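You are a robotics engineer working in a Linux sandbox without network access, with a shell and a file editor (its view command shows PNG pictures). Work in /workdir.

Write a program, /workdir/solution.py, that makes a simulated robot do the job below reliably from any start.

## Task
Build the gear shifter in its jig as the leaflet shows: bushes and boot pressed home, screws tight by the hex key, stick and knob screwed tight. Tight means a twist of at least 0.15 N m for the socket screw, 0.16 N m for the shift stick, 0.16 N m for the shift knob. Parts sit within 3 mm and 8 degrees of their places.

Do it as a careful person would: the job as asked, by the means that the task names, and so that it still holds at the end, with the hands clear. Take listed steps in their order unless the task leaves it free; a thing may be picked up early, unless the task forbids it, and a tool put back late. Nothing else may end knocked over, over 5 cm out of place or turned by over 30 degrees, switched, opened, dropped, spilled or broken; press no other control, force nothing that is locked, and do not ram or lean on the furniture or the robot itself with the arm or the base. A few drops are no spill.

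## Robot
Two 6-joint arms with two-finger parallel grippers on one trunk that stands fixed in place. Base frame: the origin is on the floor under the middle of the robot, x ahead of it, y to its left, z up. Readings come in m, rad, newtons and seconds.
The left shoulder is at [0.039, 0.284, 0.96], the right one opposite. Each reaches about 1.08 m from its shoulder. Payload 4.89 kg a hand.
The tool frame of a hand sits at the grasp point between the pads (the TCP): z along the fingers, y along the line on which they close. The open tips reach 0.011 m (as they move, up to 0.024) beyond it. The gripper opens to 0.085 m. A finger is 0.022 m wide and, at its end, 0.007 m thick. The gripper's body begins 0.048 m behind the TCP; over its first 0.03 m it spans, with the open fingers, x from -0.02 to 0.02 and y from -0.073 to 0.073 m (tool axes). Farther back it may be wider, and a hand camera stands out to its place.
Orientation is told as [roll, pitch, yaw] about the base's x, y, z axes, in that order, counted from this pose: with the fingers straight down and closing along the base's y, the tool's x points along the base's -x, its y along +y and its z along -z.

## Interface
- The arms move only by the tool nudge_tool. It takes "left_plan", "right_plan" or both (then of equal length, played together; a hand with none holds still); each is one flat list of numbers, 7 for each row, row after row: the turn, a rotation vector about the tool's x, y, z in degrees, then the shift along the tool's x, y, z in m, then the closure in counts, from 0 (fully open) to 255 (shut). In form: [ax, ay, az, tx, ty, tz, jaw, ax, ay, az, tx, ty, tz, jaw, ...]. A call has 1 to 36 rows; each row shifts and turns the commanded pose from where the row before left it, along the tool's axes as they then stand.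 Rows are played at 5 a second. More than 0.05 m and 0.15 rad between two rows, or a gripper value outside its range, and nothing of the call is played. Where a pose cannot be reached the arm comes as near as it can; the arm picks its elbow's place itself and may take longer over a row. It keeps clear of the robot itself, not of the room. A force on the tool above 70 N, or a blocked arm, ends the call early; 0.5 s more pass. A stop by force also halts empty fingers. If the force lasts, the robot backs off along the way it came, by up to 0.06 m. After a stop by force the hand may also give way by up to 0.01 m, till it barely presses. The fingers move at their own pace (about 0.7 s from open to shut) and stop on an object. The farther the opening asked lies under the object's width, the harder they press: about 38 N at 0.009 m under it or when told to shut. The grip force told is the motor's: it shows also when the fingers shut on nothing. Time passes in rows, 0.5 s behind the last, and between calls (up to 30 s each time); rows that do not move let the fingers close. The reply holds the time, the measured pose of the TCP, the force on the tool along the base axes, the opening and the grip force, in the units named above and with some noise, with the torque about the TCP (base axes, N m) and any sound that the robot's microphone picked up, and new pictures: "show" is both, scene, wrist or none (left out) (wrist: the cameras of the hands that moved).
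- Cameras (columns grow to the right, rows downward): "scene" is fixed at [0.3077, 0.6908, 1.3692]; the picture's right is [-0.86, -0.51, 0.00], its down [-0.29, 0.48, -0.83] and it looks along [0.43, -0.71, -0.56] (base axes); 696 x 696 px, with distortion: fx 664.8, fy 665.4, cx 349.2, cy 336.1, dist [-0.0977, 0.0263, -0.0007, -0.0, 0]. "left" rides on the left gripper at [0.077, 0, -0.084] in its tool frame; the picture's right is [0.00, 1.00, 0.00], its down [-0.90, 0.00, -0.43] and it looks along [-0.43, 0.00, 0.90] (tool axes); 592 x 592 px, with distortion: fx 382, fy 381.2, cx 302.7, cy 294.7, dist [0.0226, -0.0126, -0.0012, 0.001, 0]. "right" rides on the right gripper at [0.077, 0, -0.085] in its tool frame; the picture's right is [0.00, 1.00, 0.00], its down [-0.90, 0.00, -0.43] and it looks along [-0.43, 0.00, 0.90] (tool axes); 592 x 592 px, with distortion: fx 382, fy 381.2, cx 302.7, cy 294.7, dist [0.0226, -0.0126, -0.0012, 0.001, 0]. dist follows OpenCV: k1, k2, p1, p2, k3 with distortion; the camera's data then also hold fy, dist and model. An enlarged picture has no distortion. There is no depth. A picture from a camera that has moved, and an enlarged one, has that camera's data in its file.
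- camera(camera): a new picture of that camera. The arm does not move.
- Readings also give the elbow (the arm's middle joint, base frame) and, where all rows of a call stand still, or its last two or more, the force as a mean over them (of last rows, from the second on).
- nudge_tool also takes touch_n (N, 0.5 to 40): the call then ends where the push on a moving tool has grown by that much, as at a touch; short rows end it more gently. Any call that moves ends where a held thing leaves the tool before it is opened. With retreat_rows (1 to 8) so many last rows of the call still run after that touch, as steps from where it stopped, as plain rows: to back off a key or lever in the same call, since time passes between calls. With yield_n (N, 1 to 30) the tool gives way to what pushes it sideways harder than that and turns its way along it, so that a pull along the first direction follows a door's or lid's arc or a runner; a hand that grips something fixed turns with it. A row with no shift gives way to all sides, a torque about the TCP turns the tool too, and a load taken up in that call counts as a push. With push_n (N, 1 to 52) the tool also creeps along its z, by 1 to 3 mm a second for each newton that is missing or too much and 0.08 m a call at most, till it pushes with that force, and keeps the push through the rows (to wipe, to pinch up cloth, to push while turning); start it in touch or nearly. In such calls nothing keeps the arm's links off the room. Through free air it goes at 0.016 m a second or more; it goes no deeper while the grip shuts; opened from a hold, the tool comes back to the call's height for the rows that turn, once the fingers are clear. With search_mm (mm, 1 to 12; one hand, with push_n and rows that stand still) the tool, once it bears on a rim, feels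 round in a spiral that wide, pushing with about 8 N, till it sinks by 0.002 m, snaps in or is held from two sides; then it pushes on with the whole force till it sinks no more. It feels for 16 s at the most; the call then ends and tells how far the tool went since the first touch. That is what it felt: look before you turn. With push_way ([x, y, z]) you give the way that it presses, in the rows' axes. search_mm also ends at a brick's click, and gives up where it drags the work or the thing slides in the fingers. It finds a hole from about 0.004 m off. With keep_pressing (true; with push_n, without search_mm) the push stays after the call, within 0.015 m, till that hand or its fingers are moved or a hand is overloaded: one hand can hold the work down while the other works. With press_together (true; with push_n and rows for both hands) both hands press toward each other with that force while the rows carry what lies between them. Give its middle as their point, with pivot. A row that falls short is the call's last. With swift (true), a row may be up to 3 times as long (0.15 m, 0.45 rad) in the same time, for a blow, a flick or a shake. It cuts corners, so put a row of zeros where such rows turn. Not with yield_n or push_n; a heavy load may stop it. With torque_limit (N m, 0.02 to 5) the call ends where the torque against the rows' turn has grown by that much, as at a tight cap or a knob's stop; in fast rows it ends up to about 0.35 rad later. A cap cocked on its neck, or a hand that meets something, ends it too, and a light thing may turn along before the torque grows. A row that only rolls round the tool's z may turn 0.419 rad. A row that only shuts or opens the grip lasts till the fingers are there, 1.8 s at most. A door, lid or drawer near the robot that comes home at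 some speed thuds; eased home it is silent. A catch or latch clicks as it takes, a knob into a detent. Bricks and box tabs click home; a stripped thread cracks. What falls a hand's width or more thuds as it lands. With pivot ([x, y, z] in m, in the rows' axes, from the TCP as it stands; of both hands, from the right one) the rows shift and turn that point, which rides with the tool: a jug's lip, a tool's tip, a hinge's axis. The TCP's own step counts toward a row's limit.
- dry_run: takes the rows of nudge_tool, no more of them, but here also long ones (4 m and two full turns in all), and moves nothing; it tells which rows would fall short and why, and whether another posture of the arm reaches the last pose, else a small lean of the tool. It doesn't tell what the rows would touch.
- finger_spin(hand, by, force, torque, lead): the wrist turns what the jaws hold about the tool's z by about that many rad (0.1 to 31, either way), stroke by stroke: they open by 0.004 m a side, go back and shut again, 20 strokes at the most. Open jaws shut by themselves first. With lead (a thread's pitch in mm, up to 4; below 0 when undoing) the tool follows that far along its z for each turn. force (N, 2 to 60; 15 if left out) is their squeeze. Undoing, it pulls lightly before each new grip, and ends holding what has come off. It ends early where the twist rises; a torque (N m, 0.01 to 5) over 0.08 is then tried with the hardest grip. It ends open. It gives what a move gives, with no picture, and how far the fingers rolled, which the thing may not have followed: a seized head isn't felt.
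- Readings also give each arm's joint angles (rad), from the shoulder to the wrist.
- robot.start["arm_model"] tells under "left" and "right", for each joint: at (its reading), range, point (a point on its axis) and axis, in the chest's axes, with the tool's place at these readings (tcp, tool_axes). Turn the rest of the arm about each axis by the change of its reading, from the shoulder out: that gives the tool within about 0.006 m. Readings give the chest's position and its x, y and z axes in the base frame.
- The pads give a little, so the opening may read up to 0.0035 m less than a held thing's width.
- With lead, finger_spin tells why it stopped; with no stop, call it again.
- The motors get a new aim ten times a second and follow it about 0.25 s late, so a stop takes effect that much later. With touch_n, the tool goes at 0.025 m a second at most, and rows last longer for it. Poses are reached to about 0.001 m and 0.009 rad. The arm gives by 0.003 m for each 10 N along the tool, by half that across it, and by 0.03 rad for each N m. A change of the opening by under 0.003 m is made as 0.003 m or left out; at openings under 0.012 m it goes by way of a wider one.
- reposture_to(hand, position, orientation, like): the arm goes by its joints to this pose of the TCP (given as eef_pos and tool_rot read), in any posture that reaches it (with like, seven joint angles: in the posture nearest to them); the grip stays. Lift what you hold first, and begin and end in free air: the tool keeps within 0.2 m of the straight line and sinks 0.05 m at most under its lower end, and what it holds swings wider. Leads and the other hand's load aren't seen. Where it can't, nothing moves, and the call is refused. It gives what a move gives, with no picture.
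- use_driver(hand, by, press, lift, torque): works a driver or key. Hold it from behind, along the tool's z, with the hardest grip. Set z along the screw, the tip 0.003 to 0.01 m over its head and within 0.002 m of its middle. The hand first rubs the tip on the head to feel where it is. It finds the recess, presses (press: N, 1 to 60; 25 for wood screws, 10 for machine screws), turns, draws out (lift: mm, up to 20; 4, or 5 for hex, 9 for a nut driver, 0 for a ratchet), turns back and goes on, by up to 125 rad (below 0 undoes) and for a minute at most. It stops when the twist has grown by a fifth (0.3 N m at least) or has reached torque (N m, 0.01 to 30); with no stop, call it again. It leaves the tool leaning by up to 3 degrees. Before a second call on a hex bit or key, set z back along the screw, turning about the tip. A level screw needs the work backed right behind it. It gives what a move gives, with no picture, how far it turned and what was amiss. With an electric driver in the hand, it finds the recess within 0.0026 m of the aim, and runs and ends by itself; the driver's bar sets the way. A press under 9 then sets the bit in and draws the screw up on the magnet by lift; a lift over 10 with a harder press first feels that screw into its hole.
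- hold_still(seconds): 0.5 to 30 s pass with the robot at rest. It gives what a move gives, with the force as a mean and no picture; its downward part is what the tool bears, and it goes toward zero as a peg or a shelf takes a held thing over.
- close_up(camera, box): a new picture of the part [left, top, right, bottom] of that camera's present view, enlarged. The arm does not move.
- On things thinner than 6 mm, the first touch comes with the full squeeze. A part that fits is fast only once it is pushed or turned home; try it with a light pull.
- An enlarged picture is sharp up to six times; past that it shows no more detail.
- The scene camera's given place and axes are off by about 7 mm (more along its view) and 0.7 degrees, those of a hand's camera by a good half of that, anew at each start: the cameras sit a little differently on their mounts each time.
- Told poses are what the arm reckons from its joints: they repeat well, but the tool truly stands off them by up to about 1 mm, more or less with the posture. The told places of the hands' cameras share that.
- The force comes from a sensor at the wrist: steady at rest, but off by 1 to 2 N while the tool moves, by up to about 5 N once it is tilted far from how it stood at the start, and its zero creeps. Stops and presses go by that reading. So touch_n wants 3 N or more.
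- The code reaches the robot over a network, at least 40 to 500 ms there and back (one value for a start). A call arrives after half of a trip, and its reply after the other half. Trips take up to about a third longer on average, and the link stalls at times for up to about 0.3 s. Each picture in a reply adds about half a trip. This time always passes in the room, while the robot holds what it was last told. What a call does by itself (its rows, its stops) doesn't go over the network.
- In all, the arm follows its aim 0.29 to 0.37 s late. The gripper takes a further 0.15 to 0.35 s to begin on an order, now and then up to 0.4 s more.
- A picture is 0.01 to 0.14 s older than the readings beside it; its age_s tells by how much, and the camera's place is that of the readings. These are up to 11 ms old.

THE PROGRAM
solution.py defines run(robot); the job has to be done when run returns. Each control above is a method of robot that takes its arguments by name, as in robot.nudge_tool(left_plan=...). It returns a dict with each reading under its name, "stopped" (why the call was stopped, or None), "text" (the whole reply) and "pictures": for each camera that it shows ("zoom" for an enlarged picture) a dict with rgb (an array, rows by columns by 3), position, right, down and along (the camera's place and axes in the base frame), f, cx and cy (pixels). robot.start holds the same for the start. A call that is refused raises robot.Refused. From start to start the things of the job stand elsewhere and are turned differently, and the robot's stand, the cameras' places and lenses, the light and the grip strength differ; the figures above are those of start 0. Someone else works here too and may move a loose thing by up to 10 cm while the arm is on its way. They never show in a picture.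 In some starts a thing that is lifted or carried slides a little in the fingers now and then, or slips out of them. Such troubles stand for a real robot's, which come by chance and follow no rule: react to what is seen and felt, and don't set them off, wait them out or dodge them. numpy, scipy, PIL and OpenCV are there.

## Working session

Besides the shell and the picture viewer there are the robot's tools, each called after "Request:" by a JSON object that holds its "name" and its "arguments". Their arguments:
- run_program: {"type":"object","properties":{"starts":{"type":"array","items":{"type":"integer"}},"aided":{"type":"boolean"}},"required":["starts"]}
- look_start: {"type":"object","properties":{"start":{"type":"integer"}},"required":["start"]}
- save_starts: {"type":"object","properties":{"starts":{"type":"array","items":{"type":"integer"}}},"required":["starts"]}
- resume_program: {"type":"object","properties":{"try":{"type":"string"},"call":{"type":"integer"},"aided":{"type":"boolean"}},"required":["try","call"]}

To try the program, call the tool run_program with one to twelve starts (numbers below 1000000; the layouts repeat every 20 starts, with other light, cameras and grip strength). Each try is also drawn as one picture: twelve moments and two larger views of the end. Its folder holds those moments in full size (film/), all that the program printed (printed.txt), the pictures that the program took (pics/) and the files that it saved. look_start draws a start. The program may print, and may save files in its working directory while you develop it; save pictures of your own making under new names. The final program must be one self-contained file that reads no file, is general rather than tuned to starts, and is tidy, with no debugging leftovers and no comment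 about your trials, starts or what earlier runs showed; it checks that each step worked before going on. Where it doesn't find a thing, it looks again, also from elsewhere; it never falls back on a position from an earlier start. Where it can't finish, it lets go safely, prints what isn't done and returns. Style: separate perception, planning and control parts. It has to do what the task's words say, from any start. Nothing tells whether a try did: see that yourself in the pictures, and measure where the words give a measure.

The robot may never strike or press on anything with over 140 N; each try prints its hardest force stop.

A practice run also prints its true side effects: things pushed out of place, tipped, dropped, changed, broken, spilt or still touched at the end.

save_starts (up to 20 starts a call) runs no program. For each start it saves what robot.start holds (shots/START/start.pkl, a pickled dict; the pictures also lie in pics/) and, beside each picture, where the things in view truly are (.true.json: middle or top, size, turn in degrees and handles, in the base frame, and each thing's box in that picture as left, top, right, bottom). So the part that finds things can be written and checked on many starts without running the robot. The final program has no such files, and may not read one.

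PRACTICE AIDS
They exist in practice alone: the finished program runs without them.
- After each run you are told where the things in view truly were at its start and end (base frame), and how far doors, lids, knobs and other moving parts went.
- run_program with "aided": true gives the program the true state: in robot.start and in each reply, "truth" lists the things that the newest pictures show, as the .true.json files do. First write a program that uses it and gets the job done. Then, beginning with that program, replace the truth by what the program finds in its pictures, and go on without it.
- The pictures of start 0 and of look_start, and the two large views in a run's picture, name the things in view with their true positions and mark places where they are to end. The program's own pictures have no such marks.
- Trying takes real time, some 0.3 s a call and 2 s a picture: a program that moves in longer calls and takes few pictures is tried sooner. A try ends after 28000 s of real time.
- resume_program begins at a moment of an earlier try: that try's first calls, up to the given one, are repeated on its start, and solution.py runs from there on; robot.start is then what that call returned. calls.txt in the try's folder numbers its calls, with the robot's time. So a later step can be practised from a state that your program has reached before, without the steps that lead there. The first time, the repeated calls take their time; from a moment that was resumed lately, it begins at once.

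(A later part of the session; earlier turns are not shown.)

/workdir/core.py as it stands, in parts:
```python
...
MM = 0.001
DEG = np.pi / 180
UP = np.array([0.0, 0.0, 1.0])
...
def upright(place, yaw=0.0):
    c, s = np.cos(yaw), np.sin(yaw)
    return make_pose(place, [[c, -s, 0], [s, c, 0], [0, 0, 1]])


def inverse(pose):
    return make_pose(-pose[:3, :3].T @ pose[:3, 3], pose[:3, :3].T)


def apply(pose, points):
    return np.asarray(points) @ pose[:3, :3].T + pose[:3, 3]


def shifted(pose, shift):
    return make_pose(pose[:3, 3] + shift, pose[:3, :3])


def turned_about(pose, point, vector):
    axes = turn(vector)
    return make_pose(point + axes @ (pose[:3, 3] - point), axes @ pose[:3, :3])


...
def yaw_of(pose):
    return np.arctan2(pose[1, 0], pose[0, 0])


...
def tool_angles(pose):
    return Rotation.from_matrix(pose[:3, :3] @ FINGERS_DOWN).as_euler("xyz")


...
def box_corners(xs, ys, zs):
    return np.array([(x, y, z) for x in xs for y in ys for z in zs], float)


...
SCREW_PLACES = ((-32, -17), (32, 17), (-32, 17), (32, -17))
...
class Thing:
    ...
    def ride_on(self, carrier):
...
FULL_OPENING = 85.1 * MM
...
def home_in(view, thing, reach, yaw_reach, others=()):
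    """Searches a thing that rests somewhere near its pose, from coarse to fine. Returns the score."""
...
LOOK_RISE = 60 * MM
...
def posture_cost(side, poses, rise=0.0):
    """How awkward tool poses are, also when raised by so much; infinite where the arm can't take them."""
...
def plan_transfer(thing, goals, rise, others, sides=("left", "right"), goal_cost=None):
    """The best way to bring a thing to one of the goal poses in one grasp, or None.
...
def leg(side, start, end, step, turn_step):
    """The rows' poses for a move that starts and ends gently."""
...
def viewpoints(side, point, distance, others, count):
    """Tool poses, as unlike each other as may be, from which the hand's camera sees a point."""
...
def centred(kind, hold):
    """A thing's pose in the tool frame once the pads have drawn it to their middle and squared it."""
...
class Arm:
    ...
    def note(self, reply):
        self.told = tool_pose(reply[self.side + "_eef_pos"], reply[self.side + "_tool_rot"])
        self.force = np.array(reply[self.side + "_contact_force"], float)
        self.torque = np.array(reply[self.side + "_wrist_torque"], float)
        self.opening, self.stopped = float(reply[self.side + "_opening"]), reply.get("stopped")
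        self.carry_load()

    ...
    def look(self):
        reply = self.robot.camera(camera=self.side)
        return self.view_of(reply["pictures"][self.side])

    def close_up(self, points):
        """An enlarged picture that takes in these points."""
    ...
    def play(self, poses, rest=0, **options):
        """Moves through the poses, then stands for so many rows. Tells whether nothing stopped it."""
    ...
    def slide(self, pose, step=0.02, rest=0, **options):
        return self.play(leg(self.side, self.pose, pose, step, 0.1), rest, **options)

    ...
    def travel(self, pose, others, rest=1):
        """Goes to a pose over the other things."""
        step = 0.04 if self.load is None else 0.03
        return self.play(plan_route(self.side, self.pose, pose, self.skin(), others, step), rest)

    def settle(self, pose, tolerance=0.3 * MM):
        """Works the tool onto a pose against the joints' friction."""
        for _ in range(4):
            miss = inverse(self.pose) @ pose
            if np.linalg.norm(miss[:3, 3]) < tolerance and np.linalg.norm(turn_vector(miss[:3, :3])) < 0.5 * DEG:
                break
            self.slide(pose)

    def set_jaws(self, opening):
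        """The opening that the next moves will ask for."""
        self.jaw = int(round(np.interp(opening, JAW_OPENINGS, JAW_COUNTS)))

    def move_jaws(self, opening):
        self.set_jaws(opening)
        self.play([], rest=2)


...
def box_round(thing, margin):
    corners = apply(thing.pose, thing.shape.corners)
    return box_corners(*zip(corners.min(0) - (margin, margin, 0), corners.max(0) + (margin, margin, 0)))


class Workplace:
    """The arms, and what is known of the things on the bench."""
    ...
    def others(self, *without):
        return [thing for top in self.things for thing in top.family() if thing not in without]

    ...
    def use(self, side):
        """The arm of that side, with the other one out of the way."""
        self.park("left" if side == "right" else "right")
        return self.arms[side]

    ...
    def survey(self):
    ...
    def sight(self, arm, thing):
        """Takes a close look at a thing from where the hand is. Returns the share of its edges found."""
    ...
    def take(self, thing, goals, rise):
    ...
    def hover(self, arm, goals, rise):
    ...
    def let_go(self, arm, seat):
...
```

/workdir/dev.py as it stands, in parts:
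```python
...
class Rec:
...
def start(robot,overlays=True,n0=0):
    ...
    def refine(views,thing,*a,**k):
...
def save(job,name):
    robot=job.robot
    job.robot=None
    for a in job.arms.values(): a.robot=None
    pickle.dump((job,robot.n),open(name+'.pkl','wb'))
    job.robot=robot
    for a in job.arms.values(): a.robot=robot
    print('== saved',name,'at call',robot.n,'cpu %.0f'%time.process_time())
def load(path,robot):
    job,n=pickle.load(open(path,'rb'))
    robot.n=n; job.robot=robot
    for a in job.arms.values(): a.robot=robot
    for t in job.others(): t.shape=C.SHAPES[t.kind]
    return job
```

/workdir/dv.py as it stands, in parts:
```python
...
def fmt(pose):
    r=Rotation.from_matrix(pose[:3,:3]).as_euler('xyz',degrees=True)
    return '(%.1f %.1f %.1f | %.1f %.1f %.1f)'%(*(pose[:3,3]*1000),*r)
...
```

```bash
cd /workdir && grep -n "fit jig" runs/007_start1/log.txt | tail -1; tail -12 runs/007_start1/log.txt | cut -c1-250; cat > solution.py <<'EOF'
import sys; sys.path.insert(0,'/workdir')
import dev, core as C, numpy as np
from core import *
from dv import fmt
def run(robot):
    robot=dev.start(robot)
    job=dev.load('/workdir/runs/007_start1/s9.pkl',robot)
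    for a in job.arms.values(): a.note(robot.start)
    for n,xy in enumerate(SCREW_PLACES):
        kind='screw'
        thing=next(t for t in job.others() if t.kind==kind and t.carrier is not job.jig)
        goal=job.jig.pose@upright(np.array((*xy,-1))*MM)
        goals=np.array([goal@upright((0,0,0),a) for a in np.arange(0,360,10)*DEG])
        rise=(40+7)*MM
        arm,plan=job.take(thing,goals,rise)
        seat=job.hover(arm,goals,rise)
        tool=job.jig.pose@seat@inverse(arm.hold)
        arm.settle(shifted(tool,(rise-3*MM)*UP),0.5*MM)
        rel=lambda: fmt(inverse(job.jig.pose)@thing.pose)
        print('aligned',rel())
        arm.slide(shifted(tool,-4*MM*UP),3*MM,touch_n=8)
        print('down',kind,rel())
        arm.play([],rest=3)
        if n<2:
            for k in range(2):
                arm.play([shifted(arm.pose,-1.5*MM*UP)],rest=3)
                print('push',kind,rel())
        if n==0:
            for k in range(3):
                c=thing.pose[:3,3]
                arm.play([turned_about(arm.pose,c,-UP*a*DEG) for a in (5,10,15,20)],rest=3)
                print('turn',rel())
            for k in range(3):
                arm.play([shifted(arm.pose,2*MM*UP)],rest=3)
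                print('pull',kind,rel())
        seat=inverse(job.jig.pose)@thing.pose
        job.let_go(arm,seat)
        v=arm.close_up(box_round(thing,15*MM))
        refine([v],thing,(0.5,0.5,3,1,1,1),job.others(),spreads=(10,6,4,2.5,1.5,1))
        print('result',kind,fmt(inverse(job.jig.pose)@thing.pose))
        dev.save(job,'s%d'%n)
    key=next(t for t in job.others() if t.kind=='key')
    arm=job.use('right')
    for pose in viewpoints('right',key.middle,0.2,job.others(),3):
        arm.set_jaws(FULL_OPENING)
        arm.travel(pose,job.others(),rest=2)
        v=arm.close_up(box_round(key,15*MM))
        home_in(v,key,5*MM,10*DEG,job.others())
        refine([v],key,(2,2,1,2,2,3),job.others())
    dev.save(job,'k')
EOF
```

```text
411:    fit jig 0.69 (830.6 9.4 782.5 | -0.0 0.0 90.3) moved [ 0.1   0.3  -0.03]
  #292 t563.8 L 4r j125  -> [830.5  10.1 840.3] [  0.   -6.2 -89.5] F[-0.1  0.2  2.6] T[-0.03 -0.02  0.03] o55.9 g34
push plate (0.3 0.5 4.1 | -0.2 -0.4 -0.0)
  #293 t565.5 L 4r j125  -> [830.5  10.1 840.3] [  0.   -6.2 -89.5] F[-1.   0.   5.3] T[0.01 0.   0.03] o55.9 g35
push plate (0.3 0.5 4.1 | -0.2 -0.4 -0.0)
  #294 t567.2 L 4r j125  -> [830.5  10.1 840.2] [  0.   -6.2 -89.5] F[-1.3  0.4  7.2] T[0.02 0.03 0.02] o55.9 g34
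push plate (0.3 0.5 4.0 | -0.2 -0.4 -0.0)
  #295 t568.2 L 1r j125  -> [830.5  10.1 840.3] [  0.   -6.2 -89.5] F[-0.8 -0.2  3.9] T[ 0.05 -0.05  0.04] o55.9 g34
  #296 t570.3 L 2r j64  -> [830.6  10.1 840.3] [  0.   -6.2 -89.5] F[ 0.2 -0.2 -0.4] T[0.03 0.02 0.03] o63.5 g0
  #297 t572.2 L 5r j64  -> [830.   10.2 868.9] [  0.   -6.2 -89.5] F[ 0.1  0.5 -1.3] T[-0.11  0.    0.01] o63.5 g0
  #298 close_up left
result plate (-0.2 -0.2 31.1 | 0.0 -0.0 -179.8)
== saved s9 at call 298 cpu 21
```

Request:
{"name": "resume_program", "arguments": {"try": "007_start1", "call": 298, "aided": true}}

```text
start 1: the program crashed; ended at 528 s after 17 calls; force stops 0; side effects: none; picture: runs/009_start1/film.png
truly, at the start (base frame, m): dowel pin middle [0.72, -0.216, 0.767], turned -65.0 degrees; dowel pin middle [0.735, -0.248, 0.767], turned -65.0 degrees; white pivot cup middle [0.703, -0.099, 0.748], turned -24.0 degrees; blue pivot cap middle [0.78, 0.171, 0.747], turned -8.0 degrees; ball lever middle [0.858, -0.123, 0.79], turned 41.0 degrees; brass thrust ring middle [0.737, -0.374, 0.785], turned -65.0 degrees; red collar middle [0.947, 0.044, 0.756], turned -36.0 degrees; retainer plate middle [0.848, 0.4, 0.747], turned 70.0 degrees; yellow mount bush middle [0.677, -0.248, 0.773], turned -65.0 degrees; yellow mount bush middle [0.699, -0.293, 0.773], turned -65.0 degrees; socket screw middle [0.753, -0.295, 0.77], turned -65.0 degrees; socket screw middle [0.768, -0.327, 0.77], turned -65.0 degrees; socket screw middle [0.783, -0.358, 0.77], turned -65.0 degrees; socket screw middle [0.798, -0.39, 0.77], turned -65.0 degrees; dust boot middle [0.747, 0.377, 0.752], turned 73.0 degrees; shift stick middle [0.798, -0.251, 0.816], turned -65.0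 degrees
truly, at the end (base frame, m): dowel pin middle [0.831, -0.022, 0.795], turned -11.0 degrees; dowel pin middle [0.815, 0.24, 0.744], turned 109.0 degrees; white pivot cup middle [0.703, -0.099, 0.748], turned -24.0 degrees; blue pivot cap middle [0.78, 0.171, 0.747], turned -8.0 degrees; ball lever middle [0.858, -0.123, 0.79], turned 41.0 degrees; red collar middle [0.947, 0.044, 0.756], turned -36.0 degrees; retainer plate middle [0.848, 0.4, 0.747], turned 70.0 degrees; dust boot middle [0.747, 0.377, 0.752], turned 73.0 degrees; shift knob middle [0.822, -0.306, 0.795], turned -65.0 degrees; shifter base middle [0.83, 0.01, 0.765], turned -90.0 degrees
Traceback (most recent call last):
  File "solution.py", line 16, in run
    seat=job.hover(arm,goals,rise)
  File "/workdir/core.py", line 1277, in hover
    arm.travel(shifted(goals[best] @ inverse(arm.hold), rise * UP), self.others(thing), rest=2)
    ~~~~~~~~~~^^^^^^^^^^^^^^^^^^^^^^^^^^^^^^^^^^^^^^^^^^^^^^^^^^^^^^^^^^^^^^^^^^^^^^^^^^^^^^^^^
  File "/workdir/core.py", line 1141, in travel
    return self.play(plan_route(self.side, self.pose, pose, self.skin(), others, step), rest)
                     ~~~~~~~~~~^^^^^^^^^^^^^^^^^^^^^^^^^^^^^^^^^^^^^^^^^^^^^^^^^^^^^^^
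  File "/workdir/core.py", line 1024, in plan_route
    raise Trouble("no free way for the arm")
core.Trouble: no free way for the arm
```

```bash
cd /workdir && cat runs/009_start1/log.txt | cut -c1-220; ls runs/009_start1; head -5 runs/009_start1/calls.txt | cut -c1-200; sed -n 55,75p runs/009_start1/calls.txt | cut -c1-200;  sed -n 55,75p runs/007_start1/calls.txt | cut -c1-200
```

```text
  #299 t508.7 L 20r j64  -> [ 724.   151.8 1301.5] [  3.7  -6.  -43.6] F[ 0.3  0.7 -0.6] T[-0.11  0.02  0.  ] o64.2 g0 left hand out of reach, approached as far as the arm can: row 1 (row 1: the arm would meet the other 
  #300 t510.5 R 28r j0  -> [ 685.6  259.2 1041.1] [ -3.9 -16.6 101.7] F[ 0.2  0.1 -0.4] T[0.05 0.05 0.02] o85.1 g0 right hand out of reach, approached as far as the arm can: row 1 (row 1: the arm would meet the other arm
  #301 close_up right
    fit holder 0.00 (762.7 -250.7 772.7 | 0.0 -0.1 -66.9) moved [0. 0. 0.]
    fit screw 0.00 (741.3 -195.5 742.7 | 0.0 -0.1 -66.9) moved [0. 0. 0.]
plan screw right 1.19 6 [ -0.01  -6.08 -26.86] [  0.01  -6.03 -49.72]
  #302 t512.7 R 26r j180  -> [ 685.6  259.3 1041.1] [ -3.9 -16.6 101.7] F[ 0.2  0.1 -0.4] T[0.03 0.05 0.02] o24.7 g0 right hand out of reach, approached as far as the arm can: row 1 (row 1: the arm would meet the other a
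  #303 t513.8 R 27r j180  -> [ 685.6  259.2 1041.1] [ -3.9 -16.6 101.7] F[ 0.3  0.2 -0.6] T[0.03 0.07 0.02] o24.7 g0 right hand out of reach, approached as far as the arm can: row 1 (row 1: the arm would meet the other a
  #304 t514.9 R 27r j180  -> [ 685.6  259.2 1041.1] [ -3.9 -16.6 101.7] F[ 0.4  0.3 -0.6] T[0.03 0.08 0.02] o24.7 g0 right hand out of reach, approached as far as the arm can: row 1 (row 1: the arm would meet the other a
  #305 t515.9 R 27r j180  -> [ 685.6  259.2 1041.1] [ -3.9 -16.6 101.7] F[ 0.4  0.2 -0.7] T[0.05 0.08 0.02] o24.7 g0 right hand out of reach, approached as far as the arm can: row 1 (row 1: the arm would meet the other a
  #306 t517.1 R 27r j180  -> [ 685.6  259.2 1041.1] [ -3.9 -16.6 101.7] F[ 0.4  0.3 -0.4] T[0.02 0.07 0.02] o24.7 g0 right hand out of reach, approached as far as the arm can: row 1 (row 1: the arm would meet the other a
  #307 t518.3 R 36r j180 {'touch_n': 8} -> [ 685.6  259.2 1041.1] [ -3.9 -16.6 101.7] F[ 0.1  0.3 -0.4] T[0.02 0.04 0.02] o24.7 g0 right hand out of reach, approached as far as the arm can: row 2 (row 2: the arm would me
  #308 t519.4 R 36r j180 {'touch_n': 8} -> [ 685.6  259.2 1041.1] [ -3.9 -16.6 101.7] F[ 0.3  0.4 -0.6] T[0.02 0.06 0.02] o24.7 g0 right hand out of reach, approached as far as the arm can: row 1 (row 1: the arm would me
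  #309 t520.4 R 32r j180 {'touch_n': 8} -> [ 686.9  258.3 1039.9] [ -3.8 -16.6 101.2] F[ 0.1  0.2 -0.2] T[0.03 0.02 0.02] o24.7 g0 right hand out of reach, approached as far as the arm can: row 1 (row 1: the arm would me
  #310 t521.5 R 27r j180  -> [ 686.8  258.3 1039.8] [ -3.8 -16.6 101.2] F[0.1 0.2 0. ] T[0.03 0.01 0.02] o24.7 g0 right hand out of reach, approached as far as the arm can: row 1 (row 1: the arm would meet the other arm;
  #311 t522.6 R 27r j180  -> [ 686.8  258.3 1039.8] [ -3.8 -16.6 101.2] F[ 0.1 -0.1 -0.6] T[0.09 0.01 0.02] o24.7 g0 right hand out of reach, approached as far as the arm can: row 1 (row 1: the arm would meet the other a
  #312 t523.6 R 27r j180  -> [ 686.8  258.3 1039.8] [ -3.8 -16.6 101.2] F[-0.1  0.1 -0.5] T[ 0.05 -0.02  0.01] o24.7 g0 right hand out of reach, approached as far as the arm can: row 1 (row 1: the arm would meet the othe
  #313 t524.8 R 27r j180  -> [ 686.8  258.3 1039.8] [ -3.8 -16.6 101.2] F[ 0.3  0.1 -0.2] T[0.04 0.05 0.03] o24.7 g0 right hand out of reach, approached as far as the arm can: row 1 (row 1: the arm would meet the other a
  #314 t526.6 R 2r j252  -> [ 686.8  258.3 1039.8] [ -3.8 -16.6 101.2] F[ 0.   0.4 -0.5] T[0.02 0.   0.01] o0.0 g27 
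  #315 t527.7 R 6r j252  -> [ 686.8  258.3 1039.8] [ -3.8 -16.6 101.2] F[ 0.  -0.1 -0.5] T[0.09 0.01 0.01] o0.0 g27 right hand out of reach, approached as far as the arm can: row 1 (row 1: the arm would meet the other ar
calls.txt
film
film.png
log.txt
ov
pics
printed.txt
solution.py
1 2.4 s nudge_tool
2 2.6 s camera
3 5.6 s nudge_tool
4 5.8 s camera
5 8.6 s nudge_tool
55 120.6 s close_up
56 124.5 s nudge_tool
57 124.7 s close_up
58 127.3 s nudge_tool
59 128.6 s nudge_tool
60 129.8 s nudge_tool
61 131.1 s nudge_tool
62 132.5 s nudge_tool
63 134.3 s nudge_tool
64 135.6 s nudge_tool
65 136.9 s nudge_tool
66 138.2 s nudge_tool
67 139.5 s nudge_tool
68 141.1 s nudge_tool
69 143.2 s nudge_tool
70 148.3 s nudge_tool
71 148.5 s close_up
72 150.8 s nudge_tool
73 152.0 s nudge_tool
74 153.1 s nudge_tool
75 154.2 s nudge_tool
55 120.6 s close_up
56 124.5 s nudge_tool
57 124.7 s close_up
58 127.3 s nudge_tool
59 128.6 s nudge_tool
60 129.8 s nudge_tool
61 131.1 s nudge_tool
62 132.5 s nudge_tool
63 134.3 s nudge_tool
64 135.6 s nudge_tool
65 136.9 s nudge_tool
66 138.2 s nudge_tool
67 139.5 s nudge_tool
68 141.1 s nudge_tool
69 143.2 s nudge_tool
70 146.6 s nudge_tool
71 146.7 s close_up
72 149.1 s nudge_tool
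73 150.3 s nudge_tool
74 151.4 s nudge_tool
75 152.4 s nudge_tool
```

View /workdir/runs/009_start1/film.png

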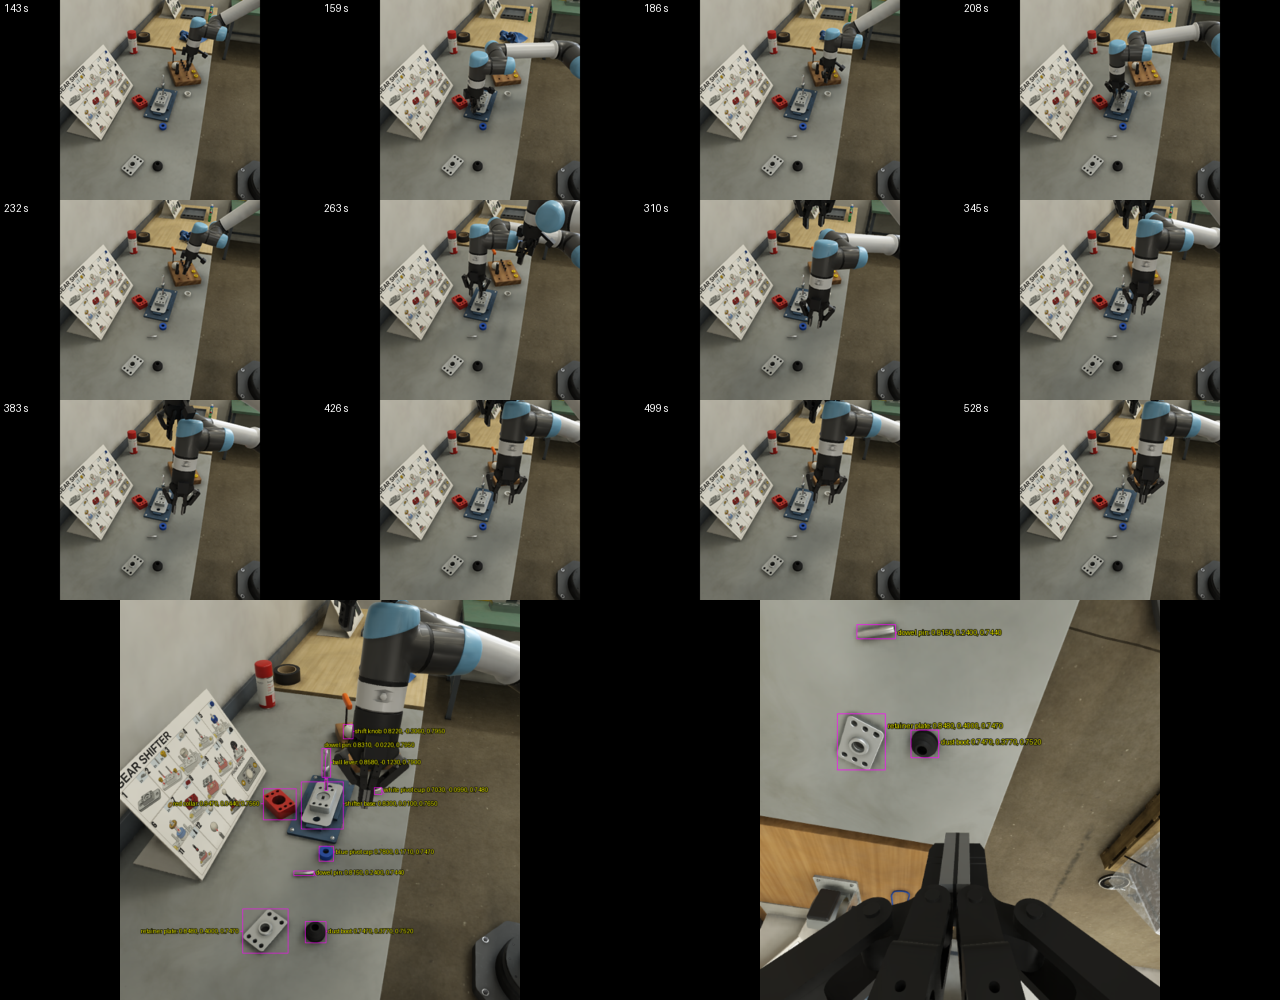

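```bash
cd /workdir
cat > solution.py <<'EOF'
import sys, os; sys.path.insert(0,'/workdir')
import dev, core as C, numpy as np
from core import *
from dv import fmt
S=dict(bush1=('bush',(-66,0,-33),11),bush2=('bush',(66,0,-33),11),cup=('cup',(0,0,-5),5),lever=('lever',(0,0,-21),30),cap=('cap',(0,0,10),71),ring=('ring',(0,0,24),56),collar=('collar',(0,0,0),81),plate=('plate',(0,0,31),50),
 screw1=('screw',(-32,-17,-1),40),screw2=('screw',(32,17,-1),40),screw3=('screw',(-32,17,-1),40),screw4=('screw',(32,-17,-1),40),boot=('boot',(0,0,39),42),stick=('stick',(0,0,78),3),pin1=('pin',(-32,0,-10),10),pin2=('pin',(32,0,-10),10))
def place(job,name,pushes=0,test=None,release=True):
    kind,place,entry=S[name]
    thing=next(t for t in job.others() if t.kind==kind and t.carrier is not job.jig)
    goal=job.jig.pose@upright(np.array(place)*MM)
    goals=np.array([goal@upright((0,0,0),a) for a in ((0,np.pi) if thing.shape.period else np.arange(0,360,10)*DEG)])
    rise=(entry+7)*MM
    arm,plan=job.take(thing,goals,rise)
    seat=job.hover(arm,goals,rise)
    tool=job.jig.pose@seat@inverse(arm.hold)
    arm.settle(shifted(tool,(rise-3*MM)*UP),0.6*MM)
    rel=lambda: fmt(inverse(job.jig.pose)@thing.pose)
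    print('aligned',rel())
    arm.slide(shifted(tool,(-14 if kind=='stick' else -4)*MM*UP),3*MM,touch_n=8)
    print('down',kind,rel())
    for k in range(pushes):
        arm.play([shifted(arm.pose,-1.5*MM*UP)],rest=3)
        print('push',kind,rel())
        if arm.force[2]>36: break
    if pushes: arm.play([shifted(arm.pose,arm.force[2]*0.25*MM*UP)],rest=2)
    if test: test(arm,thing,rel)
    seat=inverse(job.jig.pose)@thing.pose
    job.let_go(arm,seat)
    v=arm.close_up(box_round(thing,15*MM))
    refine([v],thing,(0.5,0.5,3,1,1,1),job.others(),spreads=(10,6,4,2.5,1.5,1))
    print('result',kind,fmt(inverse(job.jig.pose)@thing.pose))
    dev.save(job,name)
    return thing
def turn_test(arm,thing,rel):
    c=thing.pose[:3,3]
    arm.play([shifted(arm.pose,-1*MM*UP)],rest=3)
    for k in range(3):
        arm.play([turned_about(arm.pose,c,-UP*a*DEG) for a in (5,10,15,20)],rest=3)
        print('turn',rel())
    for k in range(3):
        arm.play([shifted(arm.pose,1.5*MM*UP)],rest=3)
        print('pull',rel())
    arm.play([shifted(arm.pose,-3*MM*UP)],rest=3,touch_n=5)
def keywork(job,screw):
    key=next(t for t in job.others() if t.kind=='key')
    head=apply(screw.pose,(0,0,53*MM))
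    goals=np.array([upright(head,a) for a in np.arange(0,360,10)*DEG])
    def goal_cost(side,places):
        out=0
        for a in (-60,60):
            T=turned_about(np.eye(4),head,UP*a*DEG)
            out=out+0.3*posture_cost(side,T@places,0.01)
        return out+np.where(places[...,2,0]<0.01,0,np.inf)
    plan=plan_transfer(key,goals,0.02,job.others(key),goal_cost=goal_cost)
    print(plan.side,plan.cost,np.degrees(tool_angles(plan.pick)),np.degrees(tool_angles(plan.place)))
    arm=job.use(plan.side)
    arm.set_jaws(FULL_OPENING)
    arm.travel(shifted(plan.pick,LOOK_RISE*UP),job.others(),rest=2)
    arm.look()
    job.sight(arm,key)
    plan=plan_transfer(key,goals,0.02,job.others(key),(plan.side,),goal_cost=goal_cost)
    arm.set_jaws(32*MM)
    arm.travel(shifted(plan.pick,0.04*UP),job.others(),rest=0)
    arm.slide(plan.pick,5*MM,touch_n=8)
    arm.settle(plan.pick,0.6*MM)
    arm.move_jaws(0)
    key.ride_on(None); job.things.append(key)
    arm.load,arm.hold=key,centred('key',inverse(arm.pose)@key.pose)
    arm.slide(shifted(arm.pose,38*MM*UP),8*MM)
    start=turned_about(plan.place,head,UP*60*DEG)
    arm.travel(shifted(start,8*MM*UP),job.others(key),rest=2)
    arm.look()
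    for k in range(2):
        v=arm.close_up(head+box_corners((-.02,.02),(-.02,.02),(-.01,.03)))
        refine([v],key,(0.3,0.3,0.5,1,1.5,0.5),job.others(),arm.pose[:3,:3],spreads=(14,10,6,4,2.5,1.5,1))
        arm.hold=inverse(arm.pose)@key.pose
        refine([v],screw,(0.5,0.5,0.5,.3,.3,.3),job.others())
        head=apply(screw.pose,(0,0,53*MM))
        goal=upright(head+3*MM*UP,yaw_of(key.pose))
        arm.settle(goal@inverse(arm.hold),0.4*MM)
    v=arm.close_up(head+box_corners((-.02,.02),(-.02,.02),(-.01,.03)))
    dev.save(job,'keyhover')
    rel=lambda: fmt(inverse(upright(head,yaw_of(screw.pose)))@key.pose)
    print('aligned',rel())
    top=goal@inverse(arm.hold)
    for n in range(6):
        arm.slide(shifted(top,-14*MM*UP),2*MM,touch_n=5)
        print('down',rel())
        arm.play([shifted(arm.pose,-1.5*MM*UP)],rest=2)
        print('press',rel())
        if n<3: arm.close_up(head+box_corners((-.02,.02),(-.02,.02),(-.01,.03)))
        for k in range(4):
            arm.play([turned_about(arm.pose,head,-UP*a*DEG) for a in (7.5,15,22.5,30)],rest=2,torque_limit=0.2)
            print('turn',rel())
        if n<3: arm.close_up(head+box_corners((-.02,.02),(-.02,.02),(-.01,.03)))
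        up=shifted(arm.pose,(top[2,3]-arm.pose[2,3])*UP)
        arm.play(leg(arm.side,arm.pose,up,4*MM,0.1)+[turned_about(top,head,-UP*a*DEG) for a in np.arange(112.5,-1,-7.5)],rest=1)
        print('back',rel())
        if n<3: arm.close_up(head+box_corners((-.02,.02),(-.02,.02),(-.01,.03)))
    dev.save(job,'keyend')
def run(robot):
    robot=dev.start(robot)
    s=int(os.getcwd().split('start')[-1])
    job=C.Workplace(robot)
    job.survey()
    dev.save(job,'calib')
    if s in (0,7):
        place(job,'collar'); place(job,'plate')
        place(job,'screw1',2,turn_test)
        screw=place(job,'screw2')
        keywork(job,screw)
    else:
        place(job,'bush1',12)
        for n in ('cup','lever','cap','ring','collar','plate'): place(job,n)
        place(job,'boot',12)
        place(job,'stick',2,turn_test)
EOF
```

```text
(no output)
```

Request:
{"name": "run_program", "arguments": {"starts": [0,7,2,8], "aided": true}}

```text
start 0: the program ran to its end; ended at 397 s after 192 calls; force stops 0; side effects: sh key is still touched; picture: runs/010_start0/film.png
truly, at the start (base frame, m): dowel pin middle [0.803, -0.149, 0.767], turned -121.0 degrees; dowel pin middle [0.784, -0.179, 0.767], turned -121.0 degrees; white pivot cup middle [0.655, 0.277, 0.748], turned 120.0 degrees; blue pivot cap middle [0.939, 0.098, 0.747], turned -174.0 degrees; ball lever middle [0.944, -0.183, 0.79], turned 89.0 degrees; brass thrust ring middle [0.68, -0.25, 0.785], turned -121.0 degrees; red collar middle [0.825, 0.266, 0.756], turned 24.0 degrees; retainer plate middle [0.682, 0.116, 0.747], turned 123.0 degrees; yellow mount bush middle [0.753, -0.13, 0.773], turned -121.0 degrees; yellow mount bush middle [0.727, -0.173, 0.773], turned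 -121.0 degrees; socket screw middle [0.755, -0.219, 0.77], turned -121.0 degrees; socket screw middle [0.736, -0.249, 0.77], turned -121.0 degrees; socket screw middle [0.718, -0.279, 0.77], turned -121.0 degrees; socket screw middle [0.7, -0.309, 0.77], turned -121.0 degrees; dust boot middle [0.751, 0.366, 0.752], turned -142.0 degrees; shift stick middle [0.816, -0.234, 0.816], turned -121.0 degrees
truly, at the end (base frame, m): white pivot cup middle [0.655, 0.277, 0.748], turned 120.0 degrees; blue pivot cap middle [0.939, 0.098, 0.747], turned -174.0 degrees; ball lever middle [0.944, -0.183, 0.79], turned 89.0 degrees; red collar middle [0.831, 0.06, 0.798], turned -91.0 degrees; retainer plate middle [0.704, 0.032, 0.747], turned 145.0 degrees; socket screw middle [0.813, 0.092, 0.808], turned 166.0 degrees; socket screw middle [0.847, 0.028, 0.808], turned -80.0 degrees; dust boot middle [0.751, 0.366, 0.752], turned -142.0 degrees; orange hex key middle [0.846, 0.031, 0.909], turned -90.0 degrees; shifter base middle [0.83, 0.06, 0.765], turned -91.0 degrees; shifter leaflet middle [1.146, 0.041, 0.873], turned -81.0 degrees

start 7: the program ran to its end; ended at 436 s after 193 calls; force stops 0; side effects: sh key is still touched; picture: runs/010_start7/film.png
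truly, at the start (base frame, m): dowel pin middle [0.819, -0.112, 0.767], turned -105.0 degrees; dowel pin middle [0.81, -0.146, 0.767], turned -105.0 degrees; white pivot cup middle [0.772, 0.35, 0.748], turned -65.0 degrees; blue pivot cap middle [0.844, 0.4, 0.747], turned 58.0 degrees; ball lever middle [0.823, -0.405, 0.79], turned 11.0 degrees; brass thrust ring middle [0.729, -0.243, 0.785], turned -105.0 degrees; red collar middle [0.725, 0.229, 0.756], turned 75.0 degrees; retainer plate middle [0.904, 0.279, 0.747], turned 28.0 degrees; yellow mount bush middle [0.766, -0.108, 0.773], turned -105.0 degrees; yellow mount bush middle [0.753, -0.157, 0.773], turned -105.0 degrees; socket screw middle [0.793, -0.193, 0.77], turned -105.0 degrees; socket screw middle [0.784, -0.227, 0.77], turned -105.0 degrees; socket screw middle [0.774, -0.261, 0.77], turned -105.0 degrees; socket screw middle [0.765, -0.295, 0.77], turned -105.0 degrees; dust boot middle [0.927, 0.173, 0.752], turned -94.0 degrees; shift stick middle [0.856, -0.19, 0.816], turned -105.0 degrees
truly, at the end (base frame, m): dowel pin middle [0.819, -0.112, 0.767], turned -105.0 degrees; dowel pin middle [0.81, -0.146, 0.767], turned -105.0 degrees; white pivot cup middle [0.772, 0.35, 0.748], turned -65.0 degrees; blue pivot cap middle [0.844, 0.4, 0.747], turned 58.0 degrees; ball lever middle [0.823, -0.405, 0.79], turned 11.0 degrees; brass thrust ring middle [0.729, -0.243, 0.785], turned -105.0 degrees; red collar middle [0.83, 0.059, 0.798], turned 90.0 degrees; retainer plate middle [0.83, 0.059, 0.821], turned -90.0 degrees; yellow mount bush middle [0.766, -0.108, 0.773], turned -105.0 degrees; yellow mount bush middle [0.753, -0.157, 0.773], turned -105.0 degrees; socket screw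 middle [0.813, 0.091, 0.808], turned 144.0 degrees; socket screw middle [0.847, 0.027, 0.806], turned -105.0 degrees; socket screw middle [0.774, -0.261, 0.77], turned -105.0 degrees; socket screw middle [0.765, -0.295, 0.77], turned -105.0 degrees; dust boot middle [0.927, 0.173, 0.752], turned -94.0 degrees; shift stick middle [0.856, -0.19, 0.816], turned -105.0 degrees

start 2: the program crashed; ended at 153 s after 75 calls; force stops 0; side effects: none; picture: runs/010_start2/film.png
truly, at the start (base frame, m): dowel pin middle [0.836, -0.218, 0.767], turned -112.0 degrees; dowel pin middle [0.824, -0.25, 0.767], turned -112.0 degrees; white pivot cup middle [0.707, -0.042, 0.748], turned -115.0 degrees; blue pivot cap middle [0.908, 0.409, 0.747], turned -139.0 degrees; ball lever middle [0.738, -0.136, 0.79], turned -92.0 degrees; brass thrust ring middle [0.733, -0.338, 0.785], turned -112.0 degrees; red collar middle [0.837, 0.257, 0.756], turned -104.0 degrees; retainer plate middle [0.684, 0.052, 0.747], turned -130.0 degrees; yellow mount bush middle [0.784, -0.208, 0.773], turned -112.0 degrees; yellow mount bush middle [0.766, -0.254, 0.773], turned -112.0 degrees; socket screw middle [0.801, -0.295, 0.77], turned -112.0 degrees; socket screw middle [0.789, -0.328, 0.77], turned -112.0 degrees; socket screw middle [0.776, -0.36, 0.77], turned -112.0 degrees; socket screw middle [0.763, -0.393, 0.77], turned -112.0 degrees; dust boot middle [0.743, 0.223, 0.752], turned -53.0 degrees; shift stick middle [0.865, -0.299, 0.816], turned -112.0 degrees
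truly, at the end (base frame, m): dowel pin middle [0.836, -0.218, 0.767], turned -112.0 degrees; dowel pin middle [0.824, -0.25, 0.767], turned -112.0 degrees; white pivot cup middle [0.83, -0.04, 0.785], turned -115.0 degrees; blue pivot cap middle [0.908, 0.409, 0.747], turned -139.0 degrees; ball lever middle [0.738, -0.136, 0.79], turned -92.0 degrees; brass thrust ring middle [0.733, -0.338, 0.785], turned -112.0 degrees; red collar middle [0.837, 0.257, 0.756], turned -104.0 degrees; retainer plate middle [0.684, 0.052, 0.747], turned -130.0 degrees; yellow mount bush middle [0.83, 0.026, 0.761], turned -46.0 degrees; yellow mount bush middle [0.766, -0.254, 0.773], turned -112.0 degrees; socket screw middle [0.801, -0.295, 0.77], turned -112.0 degrees; socket screw middle [0.789, -0.328, 0.77], turned -112.0 degrees; socket screw middle [0.776, -0.36, 0.77], turned -112.0 degrees; socket screw middle [0.763, -0.393, 0.77], turned -112.0 degrees; dust boot middle [0.743, 0.223, 0.752], turned -53.0 degrees; shift stick middle [0.865, -0.299, 0.816], turned -112.0 degrees
Traceback (most recent call last):
  File "solution.py", line 114, in run
    for n in ('cup','lever','cap','ring','collar','plate'): place(job,n)
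                                                            ~~~~~^^^^^^^
  File "solution.py", line 13, in place
    arm,plan=job.take(thing,goals,rise)
             ~~~~~~~~^^^^^^^^^^^^^^^^^^
  File "/workdir/core.py", line 1251, in take
    arm = self.use(plan.side)
                   ^^^^^^^^^
AttributeError: 'NoneType' object has no attribute 'side'

start 8: the program crashed; ended at 240 s after 113 calls; force stops 0; side effects: none; picture: runs/010_start8/film.png
truly, at the start (base frame, m): dowel pin middle [0.851, -0.223, 0.767], turned -75.0 degrees; dowel pin middle [0.86, -0.256, 0.767], turned -75.0 degrees; white pivot cup middle [0.942, 0.113, 0.748], turned -150.0 degrees; blue pivot cap middle [0.852, 0.264, 0.747], turned -142.0 degrees; ball lever middle [0.693, -0.187, 0.79], turned -167.0 degrees; brass thrust ring middle [0.84, -0.381, 0.785], turned -75.0 degrees; red collar middle [0.819, 0.41, 0.756], turned -150.0 degrees; retainer plate middle [0.774, 0.14, 0.747], turned -77.0 degrees; yellow mount bush middle [0.803, -0.246, 0.773], turned -75.0 degrees; yellow mount bush middle [0.816, -0.294, 0.773], turned -75.0 degrees; socket screw middle [0.869, -0.306, 0.77], turned -75.0 degrees; socket screw middle [0.878, -0.34, 0.77], turned -75.0 degrees; socket screw middle [0.887, -0.373, 0.77], turned -75.0 degrees; socket screw middle [0.896, -0.407, 0.77], turned -75.0 degrees; dust boot middle [0.742, 0.23, 0.752], turned -2.0 degrees; shift stick middle [0.922, -0.271, 0.816], turned -75.0 degrees
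truly, at the end (base frame, m): dowel pin middle [0.851, -0.223, 0.767], turned -75.0 degrees; dowel pin middle [0.86, -0.256, 0.767], turned -75.0 degrees; white pivot cup middle [0.83, -0.04, 0.785], turned -150.0 degrees; blue pivot cap middle [0.83, -0.04, 0.815], turned -141.0 degrees; ball lever middle [0.83, -0.04, 0.827], turned 155.0 degrees; brass thrust ring middle [0.84, -0.381, 0.785], turned -75.0 degrees; red collar middle [0.819, 0.41, 0.756], turned -150.0 degrees; retainer plate middle [0.774, 0.14, 0.747], turned -77.0 degrees; yellow mount bush middle [0.83, -0.106, 0.761], turned 46.0 degrees; yellow mount bush middle [0.816, -0.294, 0.773], turned -75.0 degrees; socket screw middle [0.869, -0.306, 0.77], turned -75.0 degrees; socket screw middle [0.878, -0.34, 0.77], turned -75.0 degrees; socket screw middle [0.887, -0.373, 0.77], turned -75.0 degrees; socket screw middle [0.896, -0.407, 0.77], turned -75.0 degrees; dust boot middle [0.742, 0.23, 0.752], turned -2.0 degrees; shift stick middle [0.922, -0.271, 0.816], turned -75.0 degrees
Traceback (most recent call last):
  File "solution.py", line 114, in run
    for n in ('cup','lever','cap','ring','collar','plate'): place(job,n)
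                                                            ~~~~~^^^^^^^
  File "solution.py", line 13, in place
    arm,plan=job.take(thing,goals,rise)
             ~~~~~~~~^^^^^^^^^^^^^^^^^^
  File "/workdir/core.py", line 1251, in take
    arm = self.use(plan.side)
                   ^^^^^^^^^
AttributeError: 'NoneType' object has no attribute 'side'
```

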